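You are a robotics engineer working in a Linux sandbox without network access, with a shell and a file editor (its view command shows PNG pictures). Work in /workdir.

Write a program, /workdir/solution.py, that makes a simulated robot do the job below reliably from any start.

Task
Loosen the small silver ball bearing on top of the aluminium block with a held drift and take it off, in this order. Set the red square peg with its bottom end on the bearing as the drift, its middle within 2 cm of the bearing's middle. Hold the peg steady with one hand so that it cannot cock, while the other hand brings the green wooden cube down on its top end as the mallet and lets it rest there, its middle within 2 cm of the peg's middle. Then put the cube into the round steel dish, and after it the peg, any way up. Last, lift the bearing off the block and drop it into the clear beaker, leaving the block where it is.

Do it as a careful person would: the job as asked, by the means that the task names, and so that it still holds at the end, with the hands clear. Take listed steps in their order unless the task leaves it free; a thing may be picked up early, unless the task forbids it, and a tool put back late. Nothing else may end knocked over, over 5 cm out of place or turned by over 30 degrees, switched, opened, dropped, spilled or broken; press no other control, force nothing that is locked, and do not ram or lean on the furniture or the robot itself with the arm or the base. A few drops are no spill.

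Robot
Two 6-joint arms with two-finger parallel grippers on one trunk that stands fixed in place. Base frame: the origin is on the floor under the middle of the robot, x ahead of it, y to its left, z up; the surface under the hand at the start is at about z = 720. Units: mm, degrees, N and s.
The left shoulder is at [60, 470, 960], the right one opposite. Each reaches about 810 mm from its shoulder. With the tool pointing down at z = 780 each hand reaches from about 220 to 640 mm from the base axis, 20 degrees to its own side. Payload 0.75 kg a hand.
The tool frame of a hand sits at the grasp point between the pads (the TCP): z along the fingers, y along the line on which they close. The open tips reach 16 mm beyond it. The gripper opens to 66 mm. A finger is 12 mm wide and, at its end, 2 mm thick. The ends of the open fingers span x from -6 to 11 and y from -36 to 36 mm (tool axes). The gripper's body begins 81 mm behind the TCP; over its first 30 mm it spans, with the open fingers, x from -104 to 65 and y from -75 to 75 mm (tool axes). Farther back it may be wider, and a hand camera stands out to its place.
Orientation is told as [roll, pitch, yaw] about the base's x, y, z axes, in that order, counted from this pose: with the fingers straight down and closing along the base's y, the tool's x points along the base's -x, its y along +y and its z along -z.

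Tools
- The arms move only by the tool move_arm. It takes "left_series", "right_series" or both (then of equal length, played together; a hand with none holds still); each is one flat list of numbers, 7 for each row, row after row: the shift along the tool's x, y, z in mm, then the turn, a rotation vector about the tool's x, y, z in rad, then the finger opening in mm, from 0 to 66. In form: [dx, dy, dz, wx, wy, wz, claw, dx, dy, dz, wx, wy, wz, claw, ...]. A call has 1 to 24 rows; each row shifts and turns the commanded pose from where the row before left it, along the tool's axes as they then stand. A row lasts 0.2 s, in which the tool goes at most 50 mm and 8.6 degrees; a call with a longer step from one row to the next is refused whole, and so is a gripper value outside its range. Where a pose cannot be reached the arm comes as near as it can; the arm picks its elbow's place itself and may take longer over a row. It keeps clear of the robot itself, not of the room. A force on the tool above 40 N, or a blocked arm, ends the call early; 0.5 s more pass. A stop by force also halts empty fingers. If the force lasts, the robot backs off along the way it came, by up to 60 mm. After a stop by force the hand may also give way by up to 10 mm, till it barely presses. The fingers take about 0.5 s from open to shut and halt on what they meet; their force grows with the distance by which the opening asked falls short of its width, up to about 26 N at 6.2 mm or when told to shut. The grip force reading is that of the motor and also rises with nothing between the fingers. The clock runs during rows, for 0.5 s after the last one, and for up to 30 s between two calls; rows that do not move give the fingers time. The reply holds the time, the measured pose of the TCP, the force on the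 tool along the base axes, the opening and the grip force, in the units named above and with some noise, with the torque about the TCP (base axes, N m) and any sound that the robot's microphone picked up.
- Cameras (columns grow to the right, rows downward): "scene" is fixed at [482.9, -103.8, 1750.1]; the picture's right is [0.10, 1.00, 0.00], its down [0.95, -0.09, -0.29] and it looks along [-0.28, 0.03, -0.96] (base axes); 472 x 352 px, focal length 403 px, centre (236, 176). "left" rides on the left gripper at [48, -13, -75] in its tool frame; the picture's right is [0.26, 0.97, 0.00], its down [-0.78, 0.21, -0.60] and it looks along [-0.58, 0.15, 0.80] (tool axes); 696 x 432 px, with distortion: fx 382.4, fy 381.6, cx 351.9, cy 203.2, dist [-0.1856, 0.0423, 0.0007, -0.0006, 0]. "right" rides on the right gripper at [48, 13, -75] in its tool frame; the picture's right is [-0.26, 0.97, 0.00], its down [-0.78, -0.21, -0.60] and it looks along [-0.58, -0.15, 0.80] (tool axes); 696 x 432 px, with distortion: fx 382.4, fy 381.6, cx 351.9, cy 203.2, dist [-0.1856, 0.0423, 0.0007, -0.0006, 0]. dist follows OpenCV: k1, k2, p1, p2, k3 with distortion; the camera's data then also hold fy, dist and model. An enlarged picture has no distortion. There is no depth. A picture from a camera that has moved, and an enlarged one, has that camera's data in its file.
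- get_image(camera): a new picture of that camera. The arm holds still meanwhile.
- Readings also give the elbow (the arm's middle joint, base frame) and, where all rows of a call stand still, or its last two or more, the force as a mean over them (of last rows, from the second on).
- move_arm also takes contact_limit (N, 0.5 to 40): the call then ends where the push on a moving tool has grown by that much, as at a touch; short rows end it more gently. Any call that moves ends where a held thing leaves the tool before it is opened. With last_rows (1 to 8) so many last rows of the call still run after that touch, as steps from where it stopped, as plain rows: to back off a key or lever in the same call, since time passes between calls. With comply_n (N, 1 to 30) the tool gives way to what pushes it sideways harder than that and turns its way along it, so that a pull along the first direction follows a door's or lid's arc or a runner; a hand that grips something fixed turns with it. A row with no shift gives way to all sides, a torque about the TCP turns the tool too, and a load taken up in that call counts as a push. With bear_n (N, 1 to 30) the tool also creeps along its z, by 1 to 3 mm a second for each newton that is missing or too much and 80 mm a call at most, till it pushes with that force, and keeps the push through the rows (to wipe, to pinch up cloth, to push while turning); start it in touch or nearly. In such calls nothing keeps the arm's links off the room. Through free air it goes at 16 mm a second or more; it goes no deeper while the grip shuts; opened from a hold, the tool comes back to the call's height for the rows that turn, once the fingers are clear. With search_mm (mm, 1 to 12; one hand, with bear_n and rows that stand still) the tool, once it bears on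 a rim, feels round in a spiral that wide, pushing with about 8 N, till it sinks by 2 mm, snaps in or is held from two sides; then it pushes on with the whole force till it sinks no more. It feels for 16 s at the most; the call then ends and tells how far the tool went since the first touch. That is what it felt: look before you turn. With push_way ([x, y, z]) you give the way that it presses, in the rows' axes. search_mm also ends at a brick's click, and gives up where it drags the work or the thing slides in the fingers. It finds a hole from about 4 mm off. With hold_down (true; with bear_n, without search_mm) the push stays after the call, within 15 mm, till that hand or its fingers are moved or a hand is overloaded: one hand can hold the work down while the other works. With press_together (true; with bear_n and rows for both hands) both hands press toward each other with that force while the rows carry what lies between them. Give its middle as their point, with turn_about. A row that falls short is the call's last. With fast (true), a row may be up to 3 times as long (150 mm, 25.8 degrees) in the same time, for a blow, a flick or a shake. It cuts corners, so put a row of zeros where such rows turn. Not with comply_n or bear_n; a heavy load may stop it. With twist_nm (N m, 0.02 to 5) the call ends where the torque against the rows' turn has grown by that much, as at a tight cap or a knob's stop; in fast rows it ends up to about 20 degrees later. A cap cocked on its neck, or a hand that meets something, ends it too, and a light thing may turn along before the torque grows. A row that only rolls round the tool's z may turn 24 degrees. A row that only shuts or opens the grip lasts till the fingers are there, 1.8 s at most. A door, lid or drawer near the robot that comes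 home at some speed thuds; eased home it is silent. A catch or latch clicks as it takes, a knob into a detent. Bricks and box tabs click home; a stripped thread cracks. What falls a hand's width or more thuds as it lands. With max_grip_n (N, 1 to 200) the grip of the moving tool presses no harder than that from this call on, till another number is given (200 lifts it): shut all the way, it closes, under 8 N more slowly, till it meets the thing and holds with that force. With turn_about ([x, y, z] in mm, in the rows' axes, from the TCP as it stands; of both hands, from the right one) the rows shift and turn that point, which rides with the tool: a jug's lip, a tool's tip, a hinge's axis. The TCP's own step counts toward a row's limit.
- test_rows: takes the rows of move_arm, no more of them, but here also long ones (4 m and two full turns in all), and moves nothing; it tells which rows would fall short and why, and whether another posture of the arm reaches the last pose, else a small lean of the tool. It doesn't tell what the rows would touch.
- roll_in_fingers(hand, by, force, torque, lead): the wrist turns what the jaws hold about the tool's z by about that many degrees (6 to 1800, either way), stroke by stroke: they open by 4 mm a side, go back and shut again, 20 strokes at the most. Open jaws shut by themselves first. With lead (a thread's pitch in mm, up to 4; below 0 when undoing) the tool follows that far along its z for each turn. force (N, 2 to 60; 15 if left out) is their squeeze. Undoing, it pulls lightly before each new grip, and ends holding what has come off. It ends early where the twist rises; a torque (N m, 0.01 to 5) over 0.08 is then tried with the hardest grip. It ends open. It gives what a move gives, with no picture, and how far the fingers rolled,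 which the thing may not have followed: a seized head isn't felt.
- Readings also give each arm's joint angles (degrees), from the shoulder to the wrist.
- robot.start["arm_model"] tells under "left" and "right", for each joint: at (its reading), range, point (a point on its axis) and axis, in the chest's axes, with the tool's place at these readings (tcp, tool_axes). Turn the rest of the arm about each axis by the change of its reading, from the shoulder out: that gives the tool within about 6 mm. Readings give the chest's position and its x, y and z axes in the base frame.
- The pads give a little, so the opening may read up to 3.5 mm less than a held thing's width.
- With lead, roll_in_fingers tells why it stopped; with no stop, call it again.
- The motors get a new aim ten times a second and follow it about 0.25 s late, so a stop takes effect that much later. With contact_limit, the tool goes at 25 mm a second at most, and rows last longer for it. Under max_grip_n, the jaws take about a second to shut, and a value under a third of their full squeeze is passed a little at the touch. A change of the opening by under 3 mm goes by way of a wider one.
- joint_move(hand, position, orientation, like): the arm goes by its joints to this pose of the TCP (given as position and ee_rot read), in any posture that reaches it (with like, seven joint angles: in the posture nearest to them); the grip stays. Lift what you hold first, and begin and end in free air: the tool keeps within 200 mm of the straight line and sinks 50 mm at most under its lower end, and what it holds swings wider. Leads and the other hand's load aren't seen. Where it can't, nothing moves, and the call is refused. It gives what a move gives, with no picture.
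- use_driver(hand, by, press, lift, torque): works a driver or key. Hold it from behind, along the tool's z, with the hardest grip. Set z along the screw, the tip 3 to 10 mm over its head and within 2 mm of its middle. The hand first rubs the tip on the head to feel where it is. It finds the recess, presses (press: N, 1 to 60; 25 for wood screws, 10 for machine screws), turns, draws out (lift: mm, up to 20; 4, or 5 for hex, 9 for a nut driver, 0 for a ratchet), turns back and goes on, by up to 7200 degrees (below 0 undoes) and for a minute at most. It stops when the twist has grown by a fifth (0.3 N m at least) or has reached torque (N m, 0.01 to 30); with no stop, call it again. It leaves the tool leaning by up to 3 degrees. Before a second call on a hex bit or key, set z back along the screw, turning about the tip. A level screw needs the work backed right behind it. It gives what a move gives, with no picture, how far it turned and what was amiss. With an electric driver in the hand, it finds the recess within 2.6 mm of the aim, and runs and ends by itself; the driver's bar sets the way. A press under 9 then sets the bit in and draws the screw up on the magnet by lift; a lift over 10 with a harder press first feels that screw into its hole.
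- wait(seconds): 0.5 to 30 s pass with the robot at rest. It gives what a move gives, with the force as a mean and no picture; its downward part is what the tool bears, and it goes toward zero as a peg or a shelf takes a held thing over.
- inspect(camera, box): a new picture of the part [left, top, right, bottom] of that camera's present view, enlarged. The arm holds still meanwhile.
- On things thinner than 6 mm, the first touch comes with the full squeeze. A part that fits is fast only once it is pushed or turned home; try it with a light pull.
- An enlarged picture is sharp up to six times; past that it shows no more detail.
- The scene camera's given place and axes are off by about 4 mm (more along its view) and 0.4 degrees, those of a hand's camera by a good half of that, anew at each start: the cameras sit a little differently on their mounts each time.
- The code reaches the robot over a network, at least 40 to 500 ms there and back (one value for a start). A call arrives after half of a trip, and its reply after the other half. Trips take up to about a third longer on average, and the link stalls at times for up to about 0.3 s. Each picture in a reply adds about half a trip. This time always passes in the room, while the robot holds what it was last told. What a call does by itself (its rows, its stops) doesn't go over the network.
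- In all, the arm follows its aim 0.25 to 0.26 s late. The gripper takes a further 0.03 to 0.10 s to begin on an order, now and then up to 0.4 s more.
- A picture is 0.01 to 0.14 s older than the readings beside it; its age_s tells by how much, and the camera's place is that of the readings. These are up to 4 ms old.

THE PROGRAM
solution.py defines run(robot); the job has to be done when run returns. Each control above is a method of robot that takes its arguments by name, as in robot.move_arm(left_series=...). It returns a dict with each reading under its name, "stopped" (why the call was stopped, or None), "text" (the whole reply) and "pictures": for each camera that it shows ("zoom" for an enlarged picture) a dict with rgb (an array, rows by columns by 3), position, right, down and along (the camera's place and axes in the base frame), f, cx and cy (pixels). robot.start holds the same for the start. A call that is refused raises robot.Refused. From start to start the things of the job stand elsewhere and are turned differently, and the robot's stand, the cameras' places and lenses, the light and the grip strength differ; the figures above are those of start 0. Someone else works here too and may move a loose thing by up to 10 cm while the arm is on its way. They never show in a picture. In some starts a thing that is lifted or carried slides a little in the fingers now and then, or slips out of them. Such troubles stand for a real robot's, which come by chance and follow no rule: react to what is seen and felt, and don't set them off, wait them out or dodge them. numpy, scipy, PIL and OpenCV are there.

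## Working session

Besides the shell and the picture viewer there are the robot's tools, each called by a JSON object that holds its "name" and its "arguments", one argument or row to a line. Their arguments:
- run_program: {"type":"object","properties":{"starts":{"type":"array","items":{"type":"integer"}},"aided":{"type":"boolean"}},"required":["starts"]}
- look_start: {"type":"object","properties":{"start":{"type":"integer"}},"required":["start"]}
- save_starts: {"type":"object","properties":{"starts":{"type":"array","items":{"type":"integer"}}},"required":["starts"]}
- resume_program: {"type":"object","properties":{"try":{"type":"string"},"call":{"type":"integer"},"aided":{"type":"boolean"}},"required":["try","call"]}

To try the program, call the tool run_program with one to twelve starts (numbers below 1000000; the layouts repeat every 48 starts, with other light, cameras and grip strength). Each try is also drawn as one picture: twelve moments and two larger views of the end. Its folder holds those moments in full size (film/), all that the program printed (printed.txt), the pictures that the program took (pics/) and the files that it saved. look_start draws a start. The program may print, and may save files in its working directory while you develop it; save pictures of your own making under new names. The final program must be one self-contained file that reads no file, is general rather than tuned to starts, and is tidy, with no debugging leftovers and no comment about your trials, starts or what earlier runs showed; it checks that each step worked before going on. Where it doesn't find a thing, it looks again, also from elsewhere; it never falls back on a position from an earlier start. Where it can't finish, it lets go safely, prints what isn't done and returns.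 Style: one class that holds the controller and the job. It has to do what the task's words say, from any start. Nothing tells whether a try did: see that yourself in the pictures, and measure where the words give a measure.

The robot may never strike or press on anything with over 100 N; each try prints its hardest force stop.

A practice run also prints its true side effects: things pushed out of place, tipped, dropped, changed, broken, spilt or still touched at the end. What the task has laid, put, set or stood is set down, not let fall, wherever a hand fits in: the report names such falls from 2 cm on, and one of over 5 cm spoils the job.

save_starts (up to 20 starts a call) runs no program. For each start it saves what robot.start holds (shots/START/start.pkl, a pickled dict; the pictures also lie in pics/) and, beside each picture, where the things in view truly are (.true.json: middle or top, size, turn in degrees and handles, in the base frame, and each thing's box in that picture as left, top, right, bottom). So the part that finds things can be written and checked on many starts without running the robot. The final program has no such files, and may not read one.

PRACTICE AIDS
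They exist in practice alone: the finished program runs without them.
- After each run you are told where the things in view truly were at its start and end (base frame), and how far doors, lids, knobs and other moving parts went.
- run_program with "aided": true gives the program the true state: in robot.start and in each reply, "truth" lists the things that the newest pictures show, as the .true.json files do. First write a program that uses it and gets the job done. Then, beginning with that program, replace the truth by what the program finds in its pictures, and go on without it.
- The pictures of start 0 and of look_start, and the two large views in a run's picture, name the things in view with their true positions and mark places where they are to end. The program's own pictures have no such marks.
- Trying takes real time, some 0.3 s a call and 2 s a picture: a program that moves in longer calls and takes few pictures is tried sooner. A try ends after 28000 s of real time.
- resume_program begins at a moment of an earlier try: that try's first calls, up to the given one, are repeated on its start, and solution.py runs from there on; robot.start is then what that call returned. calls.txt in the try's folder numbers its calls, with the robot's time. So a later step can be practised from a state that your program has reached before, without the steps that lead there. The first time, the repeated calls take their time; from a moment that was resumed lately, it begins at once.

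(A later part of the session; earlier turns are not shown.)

```bash
cd /workdir; head -120 runs/012_start97/printed.txt | cut -c1-210
```

```text
[4 5s] find scene dish [ 311.2 -147.6  741. ] 2 pics 0.78
[6 5s] find scene beaker [351.7  28.3 767.5] 2 pics 0.86
[8 5s] find scene block [473.7  -1.3 743. ] 2 pics 0.83
[10 5s] find scene peg [533.3 157.3 757.5] 2 pics 0.89
[12 5s] find scene cube [ 577.3 -295.2  740. ] 2 pics 0.84
[13 5s] find scene bearing [474.   -1.3 769.5] 1 pics 0.83
[14 5s] look l  | fing 0.71/2, cube 0.74/4, peg 0.83/4, dish 0.51/0, bloc 0.74/2, beak! 0.43/2 |  pe[ 6 -3  1] be[ 5 -3  0] cu[ 5 -5  0] 
[15 5s] look r  | fing 0.93/2, cube 0.82/5, peg 0.85/2, dish 0.59/2, bloc 0.75/3, beak! 0.48/2 |  pe[ 7 -2  1] be[ 6 -2  0] cu[ 7 -4  0] 
[15 5s] GRASP left peg [531.8 153.3 787.9] tilt 35 q [ 46.  55.  64. -40.  65. 102.]
[20 33s] glance cube 0.76/3, dish! 0.48/2, dish 0.79/0, bloc 0.79/4, beak 0.79/1
[21 33s] look l peg | fing 0.85/0, peg 0.90/6 |  pe[ 8 -2  1] be[ 7 -2  0] cu[ 8 -4  0] 
[24 39s] look l peg | fing 0.74/0, peg 0.89/2 |  pe[ 9 -2  1] be[ 8 -2  0] cu[ 8 -4  0] 
[26 43s] look l peg | fing 0.83/0, peg 0.85/1 |  pe[ 8 -1  1] be[ 7 -2  0] cu[ 7 -4  0] 
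[27 46s]   width 23.0 force 30.4
[29 49s] look l  | peg 0.83/1 |  pe[ 9 -1  0] be[ 7 -2  0] cu[ 7 -4  0] grip [14.1  0.1 25.9][-144.2]
[29 49s] PUT left peg bearing
[34 63s] glance cube 0.77/3, dish! 0.47/2, dish 0.78/0, bloc 0.82/5, beak 0.82/1
[35 63s] look l bearing | peg 0.84/0, dish! 0.47/1, bloc 0.62/1, beak 0.58/5, bear 0.77/1 |  pe[ 6 -3  0]t15 be[ 7 -2  1] cu[ 7 -4  0] grip [14.1  0.1 25.9][-144.7]
[37 70s] look l bearing | peg 0.82/0, dish! 0.47/1 |  pe[ 7 -3  1] be[ 7 -2  1] cu[ 7 -4  0] grip [14.   0.2 25.9][-144.4]
[41 78s]   lower 3 [ 0.6  1.5 -0.  -0.1  0.2  0.2] [-0.1, 0.7, 7.0]
[42 78s] look l  | peg 0.82/0, dish! 0.39/1 |  pe[ 7 -3  1] be[ 7 -2  1] cu[ 7 -4  0] grip [14.   0.2 25.9][-144.3]
[44 82s] look l peg | fing 0.93/0, cube 0.75/1, dish! 0.44/1, peg 0.86/1 |  pe[ 6 -3  1] be[ 7 -2  1] cu[ 7 -5  0] 
[44 82s]   off [ 0.4  1.3 41.1] {'peg': ([471.0, 2.0, 810.0], 0), 'bearing': ([470.0, 0.0, 769.0], 0)}
[49 94s] GRASP left peg [477.2   9.1 811.7] tilt 60 q [  35.   51.   78.   83.   47. -116.]
[52 100s] glance cube 0.77/3, dish! 0.48/2, dish 0.79/0, beak 0.79/1
[53 100s] look l peg | fing 0.84/0, cube 0.80/3, bloc 0.67/1, beak 0.66/2, peg 0.83/2 |  pe[ 6 -3  0] be[ 7 -2  1] cu[ 8 -5  0] 
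[56 109s] look l peg | fing 0.80/1, cube 0.77/2, dish! 0.47/3, peg 0.86/1 |  pe[ 6 -2  1] be[ 7 -2  1] cu[ 8 -6  0] 
[59 114s] look l peg | fing 0.82/0, cube 0.76/1, peg 0.87/0 |  pe[ 6 -2  1] be[ 7 -2  1] cu[ 8 -6  0] 
[60 117s]   width 23.1 force 30.7
[61 117s] look l peg | cube 0.75/3, peg 0.79/3 |  pe[ 6 -2  1] be[ 7 -3  1] cu[ 8 -6  0] 
[61 117s] GRASP right cube [ 580.2 -302.   756.7] tilt 30 q [ 10.  49.  80.  39.  46. -96.]
[67 123s] find scene cube [ 520.9 -322.   740. ] 3 pics 0.79
[67 123s] glance cube! 0.00/0, cube! 0.00/0, cube 0.79/0
Setback: the cube has been moved.
[80 146s] look l  | fing 0.75/1, cube 0.72/4, peg 0.81/4, dish 0.54/0, bloc 0.74/1, beak! 0.42/0 |  pe[ 6 -1  1] be[ 7 -1  1] cu[ 6 -6  0] 
[81 146s] look r  | fing 0.92/0, cube 0.82/2, peg 0.63/1, dish 0.58/1, bloc 0.69/4, beak 0.52/0 |  pe[ 6 -1  1] be[ 7 -1  1] cu[ 6 -6  0] 
[81 146s] GRASP left peg [477.2   9.3 811.8] tilt 60 q [  35.   51.   78.   83.   46. -116.]
[84 157s] glance cube 0.79/3, dish! 0.47/2, dish 0.76/0, beak 0.79/1
[85 157s] look l peg | fing 0.83/0, cube 0.79/2, bloc 0.71/1, beak 0.65/3, peg 0.86/2 |  pe[ 6 -2  1] be[ 7 -2  1] cu[ 6 -7  0] 
[88 165s] look l peg | fing 0.79/1, dish! 0.49/3, peg 0.87/1 |  pe[ 6 -2  1] be[ 7 -2  1] cu[ 6 -7  0] 
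[91 171s]   reach 3 [ 0.5 -0.9  0.8]
[92 171s] look l peg | fing 0.83/1, peg 0.87/1 |  pe[ 6 -2  1] be[ 7 -1  1] cu[ 6 -7  0] 
[93 175s]   width 22.9 force 29.8
[94 175s] look l peg | peg! 0.80/26, peg 0.80/2 |  pe[ 7 -2  0] be[ 7 -1  1] cu[ 6 -7  0] 
[94 175s] GRASP right cube [ 519.2 -326.5  756.6] tilt 30 q [   8.   40.  100.   47.   38. -107.]
[97 180s] glance cube 0.78/4, peg 0.85/1, dish! 0.47/3, dish 0.77/1, bloc 0.74/2, beak 0.79/1
[98 180s] look r cube | fing 0.94/0, peg 0.86/3, bloc 0.70/4, cube 0.86/0 |  pe[ 7 -1  0] be[ 7 -1  1] cu[ 8 -6  0] 
[100 185s] look r cube | fing 0.92/0, peg 0.85/7, bloc 0.63/4, cube 0.81/7 |  pe[ 7 -1  0] be[8 0 1] cu[ 8 -4  0] 
[103 192s]   reach 3 [ 3.  -1.1  2.7]
[104 192s] look r cube | fing 0.93/0, peg 0.87/3, bloc 0.66/2, bear! 0.36/2, cube 0.75/3 |  pe[ 7 -2  0] be[8 0 1] cu[ 8 -4  0] 
[106 194s] look r cube | fing 0.93/0, peg 0.88/1, bloc 0.71/1, bear! 0.39/3, cube 0.76/2 |  pe[ 7 -2  0] be[8 0 1] cu[ 8 -4  0] 
[107 198s]   width 39.0 force 31.1
[109 200s] look r  | cube 0.72/1 |  pe[ 7 -2  0] be[8 0 1] cu[ 9 -3  0] grip [ 5.3 -0.1 16.6][-148.8]
[109 200s] PUT right cube peg
[113 210s] look r peg | cube! 0.13/2, cube 0.76/9, peg 0.81/9 |  pe[ 7 -1  0] be[8 0 1] cu[8 0 0]t1 grip [14.6 -0.1 34.9][-151.1]
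[115 216s] look r peg | cube 0.76/0 |  pe[ 7 -1  0] be[8 0 1] cu[ 8 -2  2]t2 grip [14.5 -0.1 35.2][-151.1]
[120 224s]   lower 4 [ 1.3  0.9 -0.8  0.3 -0.3  0. ] [7.4, 7.2, 10.0]
[121 224s] look r  | cube 0.77/1 |  pe[ 7 -2  2] be[8 0 1] cu[ 8 -1  1] grip [14.1 -0.2 35.4][-152.2]
[123 228s] look r cube | fing! 0.28/0, cube 0.79/3 |  pe[ 6 -2  1] be[6 0 1] cu[ 9 -2  1] 
[123 228s]   off [ 2.3  0.4 57.5] {'peg': ([475.0, 2.0, 811.0], 0), 'cube': ([475.0, 2.0, 868.0], 0)}
[125 231s] look r cube | fing! 0.27/0, cube 0.79/2 |  pe[ 6 -2  1] be[6 0 1] cu[ 9 -2  1] 
[125 231s] GRASP right cube [481.7  -3.4 886.1] tilt 30 q [ 46.  41.  66.  11.  44. -22.]
[130 240s] look r cube | fing! 0.31/0, cube 0.83/1 |  pe[ 6 -2  1] be[6 0 1] cu[ 9 -2  0] 
[132 243s] look r cube | fing! 0.26/0, cube 0.83/2 |  pe[ 7 -2  1] be[6 0 1] cu[ 9 -2  0] 
[134 248s]   reach 2 [-1.   0.3 -2.5]
[135 248s] look r cube | fing! 0.25/0, cube 0.82/3 |  pe[ 7 -1  1] be[6 0 1] cu[ 9 -2  0] 
[136 251s]   width 39.2 force 30.7
[138 254s] look r  | cube 0.75/1 |  pe[ 6 -1  2] be[7 0 1] cu[ 8 -3  2] grip [ 1.6 -0.1 13.6][-148.8]
[138 254s] PUT right cube dish
[142 263s] look r dish | cube 0.77/22, bloc 0.57/8, dish 0.79/1 |  pe[ 6 -2  2] be[7 0 1] cu[6 1 1]t36 grip [ 4.4 -0.1 17.2][-147.2]
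[144 270s] look r dish | cube 0.79/1, bloc 0.69/6 |  pe[ 6 -2  1] be[7 0 1] cu[7 3 0]t1 grip [ 4.4 -0.1 18.1][-147.3]
[147 276s]   reach 3 [1.9 1.7 2.7]
[149 280s]   lower 2 [ 2.6  4.4 11.6  1.  -0.2 -0.7] [-11.3, -13.6, 29.3]
[150 280s] look r  | cube 0.83/0, bloc 0.51/0 |  pe[ 7 -2  1] be[7 0 1] cu[ 7  3 -1] grip [ 4.2 -0.1 18.3][-146.9]
[153 284s] look r dish | cube 0.79/0, bloc 0.59/1 |  pe[ 7 -2  1] be[7 0 1] cu[ 7  3 -1]t1 grip [ 4.2 -0.  18.4][-146.5]
[154 286s]   reach 1 [ 0.1 -0.   2.5]
[156 290s]   lower 2 [ 3.3  5.1 11.5  1.3 -0.1 -0.6] [-11.0, -13.0, 28.9]
[157 290s] look r  | cube 0.82/1, bloc 0.55/1 |  pe[ 7 -2  1] be[7 0 1] cu[6 3 0] grip [ 4.1 -0.  18.3][-145.9]
[160 294s] look r dish | cube 0.80/0, bloc 0.69/2 |  pe[ 7 -2  1] be[7 0 1] cu[ 6  3 -1]t1 grip [ 4.1 -0.  18.2][-145.7]
[161 296s]   reach 1 [-1.   0.1  2.8]
[163 300s]   lower 2 [ 2.9  4.8 11.7  1.1  0.1 -1.1] [-9.2, -10.8, 27.6]
[164 300s] look r  | cube 0.81/0, bloc 0.59/3 |  pe[ 7 -2  1] be[7 0 1] cu[6 3 0] grip [ 4.1 -0.  18.1][-145.2]
Setback: the cube would not settle on the dish.
[179 327s] look l  | fing 0.76/0, peg 0.79/5, dish 0.50/1, bloc 0.76/0, beak! 0.46/0 |  pe[ 7 -2  2] be[ 7 -1  1] cu[ 3 -2  0]t19 
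[180 327s] look r  | cube 0.72/1, peg 0.60/2, bloc 0.65/2 |  pe[ 7 -2  2] be[ 7 -1  1] cu[ 4 -2  0]t19 grip [ 4.2 -0.1 18.4][-146.5]
[180 327s] PUT right cube dish
[184 340s] glance peg 0.78/0, dish! 0.38/4, dish 0.79/0, bloc 0.69/1, beak 0.78/1
[185 340s] look r dish | cube 0.76/9, dish 0.73/1 |  pe[ 7 -2  2] be[ 7 -1  1] cu[5 0 0]t35 grip [ 4.7 -0.1 21.2][-146.]
[187 347s] look r dish | cube 0.80/2, bloc 0.60/4 |  pe[ 7 -2  2] be[ 7 -1  1] cu[7 3 0]t1 grip [ 4.3 -0.1 22.2][-146.6]
[188 350s]   reach 1 [-0.2  0.3  2.4]
[190 353s]   lower 2 [ 3.4  4.2 11.3  1.  -0.4 -0.4] [-6.1, -8.7, 25.0]
[191 353s] look r  | cube 0.81/1, bloc 0.58/0 |  pe[ 7 -2  2] be[ 7 -1  1] cu[ 7  3 -1] grip [ 4.1 -0.  22.5][-146.2]
[194 357s] look r dish | cube 0.80/3, bloc 0.64/5 |  pe[ 6 -2  2] be[ 7 -1  1] cu[ 6  4 -1]t2 grip [ 5.2 -0.  23.6][-145.]
[197 363s]   reach 3 [1.  0.6 2. ]
[199 366s]   lower 2 [ 2.3  3.7 10.7  0.8 -0.4 -0. ] [-10.4, -13.6, 28.6]
[200 366s] look r  | cube 0.82/1, bloc 0.57/1 |  pe[ 6 -2  2] be[ 7 -1  1] cu[ 7  3 -1] grip [ 5.   0.  23.7][-144.7]
[203 370s] look r dish | cube 0.80/0, bloc 0.70/4 |  pe[ 6 -2  2] be[ 7 -1  1] cu[ 7  3 -1]t1 grip [ 5.   0.1 23.7][-144.7]
[206 375s]   reach 3 [0.7 1.6 2.1]
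[208 379s]   lower 2 [ 2.6  3.2 10.4  1.1 -0.  -0.6] [-14.6, -10.6, 27.5]
[209 379s] look r  | cube 0.80/1, bloc 0.70/2 |  pe[ 6 -2  2] be[ 7 -1  1] cu[ 7  5 -1] grip [ 4.9  0.1 23.7][-144.2]
Setback: the cube would not settle on the dish.
[219 392s] look l  | fing 0.76/0, peg 0.80/5, dish! 0.47/0, bloc 0.77/1, beak! 0.46/1 |  pe[ 6 -3  2] be[ 7 -1  1] cu[ 4 -3  1]t20 
[220 392s] look r  | cube 0.74/1, peg 0.64/2, bloc 0.70/1 |  pe[ 6 -3  2] be[ 7 -1  1] cu[ 4 -3  1]t20 grip [ 5.2  0.1 24. ][-145.6]
[220 392s] PUT right cube dish
[224 403s] look r dish | cube 0.78/11, bloc 0.67/2, beak 0.69/4, dish 0.71/1 |  pe[ 6 -3  2] be[ 7 -1  1] cu[ 5 -1  1]t34 grip [ 5.7  0.  27. ][-145.5]
[226 410s] look r dish | cube! 0.83/45, cube 0.83/2, bloc 0.72/5 |  pe[ 6 -3  2] be[ 7 -1  1] cu[ 6  3 -1]t6 grip [ 9.8 -0.1 33.2][-139.8]
[229 416s]   reach 3 [1.1 1.6 2.1]
[231 419s]   lower 2 [ 1.9  2.8 11.   1.  -0.1 -0.7] [-8.7, -7.8, 26.0]
[232 419s] look r  | cube 0.76/0, dish 0.72/3, bloc 0.63/6 |  pe[ 6 -3  2] be[ 7 -1  1] cu[ 6  3 -1] grip [ 9.6 -0.1 33.3][-140.]
[235 424s] look r dish | cube 0.81/0, bloc 0.63/4 |  pe[ 6 -3  2] be[ 7 -1  1] cu[ 6  3 -1]t1 grip [ 9.6 -0.  33.2][-139.8]
[238 429s]   reach 3 [1.4 1.4 1.4]
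[240 432s]   lower 2 [ 2.3  1.9 10.   0.9 -0.2 -0.4] [-11.4, -10.1, 28.5]
[241 432s] look r  | cube 0.77/1, dish 0.74/2, bloc 0.66/4 |  pe[ 6 -3  2] be[ 7 -1  1] cu[ 7  3 -2] grip [ 9.4  0.  33.1][-139.6]
[242 435s]   reach 1 [-1.9 -2.6 -2.1]
[244 437s] look r dish | cube 0.79/0, bloc 0.68/5 |  pe[ 6 -3  2] be[ 6 -1  1] cu[ 6  4 -1]t1 grip [ 9.5  0.1 33.1][-139.7]
[247 442s]   lower 2 [ 1.2  4.6 10.1  1.   0.1 -0.2] [-12.6, -12.7, 25.1]
[248 442s] look r  | cube 0.77/0, bloc 0.69/4 |  pe[ 6 -3  2] be[ 6 -1  1] cu[ 6  5 -2] grip [ 9.4  0.1 33. ][-139.4]
Setback: the cube would not settle on the dish.
[259 457s] look l  | fing 0.75/0, peg 0.81/4, dish! 0.49/1, bloc 0.76/3, beak! 0.47/1 |  pe[ 6 -3  2] be[ 6 -1  1] cu[ 5 -1  5]t28 
[260 457s] look r  | cube 0.76/22, peg 0.60/2, bloc 0.72/1 |  pe[ 6 -3  2] be[ 6 -1  1] cu[ 4 -3  1]t28 grip [12.8  0.  35.7][-137.7]
```

```bash
cd /workdir; ls; ls dev runs | head -80; wc -l job.py; sed -n 1,330p job.py
```

```text
__pycache__
dev
job.py
mk.sh
pics
runs
shots
solution.py
start0
dev:
__pycache__
collect1.py
collect2.py
collect3.py
core.py
debug_tail.py
errm.py
fit0.pkl
fit0.py
fit_0.png
fit_1.png
fit_16.png
fit_2.png
fit_33.png
fit_7.png
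lag.py
lag2.py
lag3.py
m.png
m0.png
m1.png
m2.png
mont.py
p0.txt
p1.txt
rect.py
tab.py
tdish.py
tfind.py
tips.py
tplan.py
tring.py

runs:
004_start0
005_start0
006_start0
006_start1
006_start2
007_start0
008_start1
008_start16
008_start2
008_start33
008_start7
009_start3
009_start4
009_start5
010_start100
010_start101
010_start96
010_start97
010_start98
010_start99
011_start102
011_start104
011_start106
011_start109
011_start112
011_start115
011_start119
011_start123
011_start127
011_start131
011_start136
011_start141
012_start97
1388 job.py
"""Loosen a bearing with a held peg and a cube, then clear all three away.

Lengths are in mm, angles in degrees, and poses are 4 x 4 matrices. The things
are found by fitting their outlines to the pictures. One Kalman filter takes in
every fit and keeps the poses of the things together with the errors of the
joint readings and of the cameras' mounts. Grasps, goals and routes are chosen
from many candidates, by reach and by clearance.
"""
import itertools
from types import SimpleNamespace

import cv2
import numpy as np
from scipy.spatial.distance import cdist
from scipy.spatial.transform import Rotation

# The things, in the order in which they are best recognised.
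SIZE = {
    'cube': np.array([40., 40., 40.]),
    'peg': np.array([24., 24., 75.]),
    'dish': np.array([148., 148., 42.]),
    'block': np.array([62., 50., 46.]),
    'bearing': np.array([22., 22., 7.]),
    'beaker': np.array([71., 71., 95.]),
}
BOXES = ('cube', 'peg', 'block')
WALL = {'dish': (60., 75.), 'beaker': (32., 40.)}   # inner and outer radius
FLOOR = {'dish': 2., 'beaker': 3.}                  # thickness of the bottom
TABLE = 720.
UP = np.array([0., 0., 1.])

# Boxes that the arms keep out of, by their low and high corners.
PLINTH = np.array([[-400., -700., 0.], [180., 700., 830.]])
MONITOR = np.array([[760., -900., 0.], [1200., 900., 1300.]])
TOWER = np.array([[200., 630., 0.], [900., 1000., 1070.]])
DESK_CLUTTER = np.array([[580., -900., 0.], [1200., 900., 760.]])

# The arms and grippers.
HANDS = ('left', 'right')
OTHER = {'left': 'right', 'right': 'left'}
SIDE = {'left': -1, 'right': 1}
UPPER_ARM, UPPER_ARM_BEND, FOREARM, WRIST = 305.94, 11.31, 300., 199.8
JOINT_RANGE = np.array([[-175, -104, 2, -175, -105, -175],
                        [175, 70, 178, 175, 126, 175]])
TOOL_DOWN = np.diag([-1., 1., -1.])
WIDE_OPEN = 66.
PINCH = np.array([3., 0., 13.])     # where the pads bear, in the tool frame
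TIP_X, TIP_Z = (-1.7, 7.9), 17.06   # the edge of a fingertip
APPROACH_OPENING = {'cube': 66., 'peg': 58., 'bearing': 38.}
RELEASE_OPENING = {'cube': 60., 'peg': 46., 'bearing': 29.}

# Kinds of edge in a picture.
RED, GREEN, DARK, BRIGHT, PLAIN, CREASE, LINE = range(7)
GOOD_FIT = 0.5


# ------------------------------------------------------------------ geometry

def unit(v):
    return v / np.maximum(np.linalg.norm(v, axis=-1, keepdims=True), 1e-9)


def turn(axis, degrees):
    """Rotation matrices about x, y or z (axis 0, 1 or 2)."""
    a = np.radians(degrees)
    i, j = (axis + 1) % 3, (axis + 2) % 3
    R = np.zeros(np.shape(a) + (3, 3))
    R[..., axis, axis] = 1
    R[..., i, i] = R[..., j, j] = np.cos(a)
    R[..., j, i], R[..., i, j] = np.sin(a), -np.sin(a)
    return R


def pose(p, R=np.eye(3)):
    T = np.zeros(np.broadcast_shapes(np.shape(p)[:-1], R.shape[:-2]) + (4, 4))
    T[..., :3, :3], T[..., :3, 3], T[..., 3, 3] = R, p, 1
    return T


def inverse(T):
    return np.linalg.inv(T)


def apply(T, points):
    return points @ np.swapaxes(T[..., :3, :3], -1, -2) + T[..., None, :3, 3]


def shifted(T, shift):
    return pose(T[..., :3, 3] + shift, T[..., :3, :3])


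def nudge(T, v):
    """T shifted by v[:3] and turned about its own origin by v[3:]."""
    R = Rotation.from_rotvec(v[3:], degrees=True).as_matrix()
    return pose(T[:3, 3] + v[:3], R @ T[:3, :3])


def difference(A, B):
    """The nudge that takes pose B to pose A."""
    R = Rotation.from_matrix(A[..., :3, :3] @ np.swapaxes(B[..., :3, :3], -1, -2))
    return np.concatenate([A[..., :3, 3] - B[..., :3, 3], R.as_rotvec(degrees=True)], -1)


def apart(A, B):
    """The distance and the angle between poses."""
    d = difference(A, B)
    return np.linalg.norm(d[..., :3], axis=-1), np.linalg.norm(d[..., 3:], axis=-1)


def box_distance(points, low, high):
    d = np.maximum(low - points, points - high)
    return np.linalg.norm(np.maximum(d, 0), axis=-1) + np.minimum(d.max(-1), 0)


def shortfall(value, least, good):
    """A cost: 0 from good upwards, 1 at least, infinite below or for NaN."""
    return np.where(value >= least, np.maximum((good - value) / (good - least), 0) ** 2, np.inf)


def half_height(name, R):
    return np.abs(R[..., 2, :]) @ SIZE[name] / 2


def levelled(name, R):
    """The orientation nearest to R in which the thing lies flat."""
    if name == 'peg' and abs(R[2, 2]) < 0.7:
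        return turn(2, np.degrees(np.arctan2(R[1, 2], R[0, 2]))) @ turn(1, 90)
    x = R[:, 1 if abs(R[2, 0]) > 0.7 else 0]
    return turn(2, np.degrees(np.arctan2(x[1], x[0])))


def resting_orientations(name, step):
    """The different ways in which a thing can rest, about step degrees apart."""
    upright = turn(2, np.arange(0, {'cube': 90, 'peg': 90, 'block': 180}.get(name, 1), step))
    if name != 'peg':
        return upright
    return np.concatenate([upright, turn(2, np.arange(0, 180, step)) @ turn(1, 90)])


# ------------------------------------------------------------------ the arms

def shoulder(hand):
    return np.array([60., -470. * SIDE[hand], 960.])


def arm_chain(hand, q):
    """The tool's pose, the elbow and the wrist for joint angles q."""
    s = SIDE[hand]
    waist = turn(2, s * q[..., 0])
    elbow = shoulder(hand) + UPPER_ARM * (waist @ turn(1, q[..., 1] + UPPER_ARM_BEND))[..., 2]
    forearm = waist @ turn(1, q[..., 1] + q[..., 2])
    wrist = elbow + FOREARM * forearm[..., 2]
    R = forearm @ turn(2, s * q[..., 3]) @ turn(1, q[..., 4]) @ turn(2, s * q[..., 5])
    return pose(wrist + WRIST * R[..., 2], R), elbow, wrist


def arm_joints(hand, T):
    """Joint angles for tool poses, elbow up and wrist bent down; NaN out of reach."""
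    s = SIDE[hand]
    x, y, z = np.moveaxis(T[..., :3, 3] - WRIST * T[..., :3, 2] - shoulder(hand), -1, 0)
    cos = (x * x + y * y + z * z - UPPER_ARM ** 2 - FOREARM ** 2) / (2 * UPPER_ARM * FOREARM)
    bend = np.arccos(np.where(np.abs(cos) <= 1, cos, np.nan))
    lean = (np.arctan2(np.hypot(x, y), z)
            - np.arctan2(FOREARM * np.sin(bend), UPPER_ARM + FOREARM * cos))
    waist, lean, bend = np.degrees([np.arctan2(y, x), lean, bend])
    M = np.swapaxes(turn(2, waist) @ turn(1, lean + bend), -1, -2) @ T[..., :3, :3]
    twist, flex, roll = np.degrees([np.arctan2(M[..., 1, 2], M[..., 0, 2]),
                                    np.arccos(np.clip(M[..., 2, 2], -1, 1)),
                                    np.arctan2(M[..., 2, 1], -M[..., 2, 0])])
    return np.stack([s * waist, lean - UPPER_ARM_BEND, bend + UPPER_ARM_BEND,
                     s * twist, flex, s * roll], -1)


def strain(q):
    """The cost of a posture near a joint's end, a stretched elbow or a straight wrist."""
    room = np.minimum(q - JOINT_RANGE[0], JOINT_RANGE[1] - q).min(-1)
    return (shortfall(room, 6, 22) + 2 * shortfall(q[..., 2], 40, 62)
            + 2 * shortfall(q[..., 4], 16, 36) + shortfall(-np.abs(q[..., 3]), -135, -60))


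def joint_lag(hand, q):
    """How far each joint sags under the arm's weight, and its band of friction."""
    tool, elbow, wrist = arm_chain(hand, q)
    outward = turn(2, SIDE[hand] * q[0])[:, 0] / 1000
    upper, fore, tip = np.diff([shoulder(hand), elbow, wrist, tool[:3, 3]], axis=0) @ outward
    sag = np.array([0, 3.85 * upper + 2.6 * fore + 0.4 * tip, 1.15 * fore + 0.4 * tip,
                    0, 0.5 * tip, 0])
    return sag, np.array([0.15, 0.25 + 0.62 * abs(sag[1]), 0.45, 0.2, 0.22, 0.19])


def lookout(hand, y=470):
    """A tool pose high at the hand's own side, its camera facing the middle of the table."""
    return pose([330, -y * SIDE[hand], 1040], turn(2, 70 * SIDE[hand]) @ turn(1, -y / 30) @ TOOL_DOWN)


def backed_off(T):
    """The pose from which a grasp at T is approached."""
    return T @ pose([6, 0, -48])


def finger_spheres(opening):
    """Spheres (x, y, z, radius) that fill the two fingers, in the tool frame."""
    spheres = []
    for back in (2, 6, 11, 17, 24, 33, 43, 55, 68):
        thick = 3 + 0.3 * back
        y = opening / 2 + 0.095 * back + thick / 2
        low, high = TIP_X[0] - 0.35 * back, TIP_X[1] + 0.21 * back
        for x, s in itertools.product(np.linspace(low + thick / 2, high - thick / 2, 3), (-1, 1)):
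            spheres.append([x, s * y, TIP_Z - back, 0.6 * thick])
    return np.array(spheres)


def body_spheres(hand):
    """Spheres that fill the gripper's rail, camera, bracket and wrist."""
    rail = [[x, y, -84, 17] for x in (-8, 15) for y in (-62, -37, -12, 12, 37, 62)]
    camera = [[55, 13 * SIDE[hand], -80, 15], [35, 6 * SIDE[hand], -83, 9]]
    bracket = [[-50, 0, -120, 16], [-75, 0, -117, 28], [-97, 0, -110, 27]]
    wrist = [[-8, 0, -115, 34], [0, 0, -160, 40], [0, 0, -200, 34]]
    return np.array(rail + camera + bracket + wrist, float)


def load_spheres(name, grip):
    """Spheres that line a thing whose pose in the tool frame is grip."""
    spans = [np.linspace(-1, 1, int(size // 16) + 2) * (size / 2 - 3) for size in SIZE[name]]
    centres = apply(grip, np.array(list(itertools.product(*spans))))
    return np.column_stack([centres, np.full(len(centres), 4.)])


# ---------------------------------------------------------- edges in pictures

def ring_outline(radius, z, count, kind):
    out = turn(2, np.arange(count) * 360 / count)
    return out[..., 0] * radius + z * UP, out[..., 1], out[..., 0], np.full(count, kind)


def straight_outline(start, along, steps, normal, kind):
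    n = len(steps)
    return (start + np.outer(steps, along), np.tile(along, (n, 1)),
            np.tile(normal, (n, 1)), np.full(n, kind))


def box_outline(name, eye):
    """The silhouette and the creases of a box with slightly rounded edges."""
    rounding, axes, parts = 1.4, np.eye(3), []
    half = SIZE[name] / 2 - rounding
    for a, s, t in itertools.product(range(3), (-1, 1), (-1, 1)):
        first, second = s * axes[a - 1], t * axes[a - 2]
        middle = half * (first + second)
        sight = unit((eye - middle) * (1 - axes[a]))
        facing = sight @ first, sight @ second
        if min(facing) > 0.2:
            normal, kind = unit(first + second), CREASE
        elif min(facing) <= 0 < max(facing):
            normal = (facing[1] * first - facing[0] * second) * np.sign(facing[1] - facing[0])
            kind = {'peg': RED, 'cube': GREEN, 'block': PLAIN}[name]
        else:
            continue
        steps = np.linspace(-1, 1, max(6, int(half[a] / 2.5))) * (half[a] - 1.5)
        parts.append(straight_outline(middle + rounding * normal, axes[a], steps, normal, kind))
    return parts


def finger_outline(opening):
    """The edges of the fingers that their own hand's camera sees."""
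    parts = []
    for s in (-1, 1):
        far = np.array([TIP_X[0], s * opening / 2, TIP_Z])
        near = np.array([TIP_X[1], s * (opening / 2 + 3), TIP_Z])
        parts += [
            straight_outline(far, [-0.352, s * 0.095, -1], np.linspace(3, 45, 15), [-1, -s, 0], DARK),
            straight_outline(far, [1, 0, 0], np.linspace(1.5, 8, 8), UP, DARK),
            straight_outline(near, [0.211, s * 0.399, -1], np.linspace(3, 33, 12), [1, s, 0], DARK)]
    return parts


def outline(name, eye, opening):
    """Points on the edges seen from eye, with their directions, outward normals and kinds."""
    if name in BOXES:
        parts = box_outline(name, eye)
    elif name == 'bearing':
        parts = [ring_outline(3.9, 3.5, 20, DARK), ring_outline(10.9, 3.3, 24, PLAIN)]
    elif name == 'dish':
        parts = [ring_outline(74, 20, 48, DARK), ring_outline(63.5, -10, 32, BRIGHT)]
    elif name == 'beaker':
        parts = [ring_outline(34.2, 46.5, 48, LINE), ring_outline(26.6, -46, 16, LINE)]
    else:
        parts = finger_outline(opening)
    return [np.concatenate(column) for column in zip(*parts)]


def project(view, points):
    """The pixels of points given in the camera's frame."""
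    xy = points[..., :2] / np.maximum(points[..., 2:], 1)
    r2 = np.minimum(np.sum(xy ** 2, -1, keepdims=True), 4)
    k1, k2, p1, p2, _ = view.dist
    tangential = np.array([p2, p1])
    xy = xy * (1 + k1 * r2 + k2 * r2 ** 2 + 2 * (xy @ tangential)[..., None]) + r2 * tangential
    return xy * view.focal + view.centre


def in_picture(view, points):
    pixels = project(view, points)
    return (points[..., 2] > 20) & np.all((pixels > 4) & (pixels < view.size - 5), -1)


def slopes(view, blur):
    """Gradients of brightness, blue, red and green, and the curvature of brightness."""
    blur = round(blur * 4) / 4
    if blur not in view.cache:
        rgb = view.rgb.astype(np.float32)
        grey = rgb.mean(2)
        white = np.median(rgb[grey >= np.percentile(grey, 75)], axis=0)
        r, g, b = cv2.split(cv2.GaussianBlur(rgb / np.maximum(white, 110), (0, 0), blur))
        channels = np.dstack([(r + g + b) / 3, 2 * (b - r), r - (g + b) / 2, 1.5 * g - 0.75 * (r + b)])
        gy, gx = np.gradient(2.5 * blur * channels, axis=(0, 1))
        xy, xx = np.gradient(blur * gx[..., 0])
        view.cache[blur] = gx, gy, np.dstack([xx, xy, np.gradient(blur * gy[..., 0], axis=0)])
    return view.cache[blur]


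def edge_strength(gx, gy, curvature, nx, ny, kind):
    """How strongly the picture shows an edge of that kind with the outward normal (nx, ny)."""
    if kind == LINE:
        xx, xy, yy = np.moveaxis(curvature, -1, 0)
        across = nx * nx * xx + 2 * nx * ny * xy + ny * ny * yy
        along = xx + yy - across
    else:
        channels = {RED: [2], GREEN: [3], DARK: [0], BRIGHT: [0]}.get(kind, [0, 1])
        outward = [nx * gx[..., c] + ny * gy[..., c] for c in channels]
        sideways = [ny * gx[..., c] - nx * gy[..., c] for c in channels]
```

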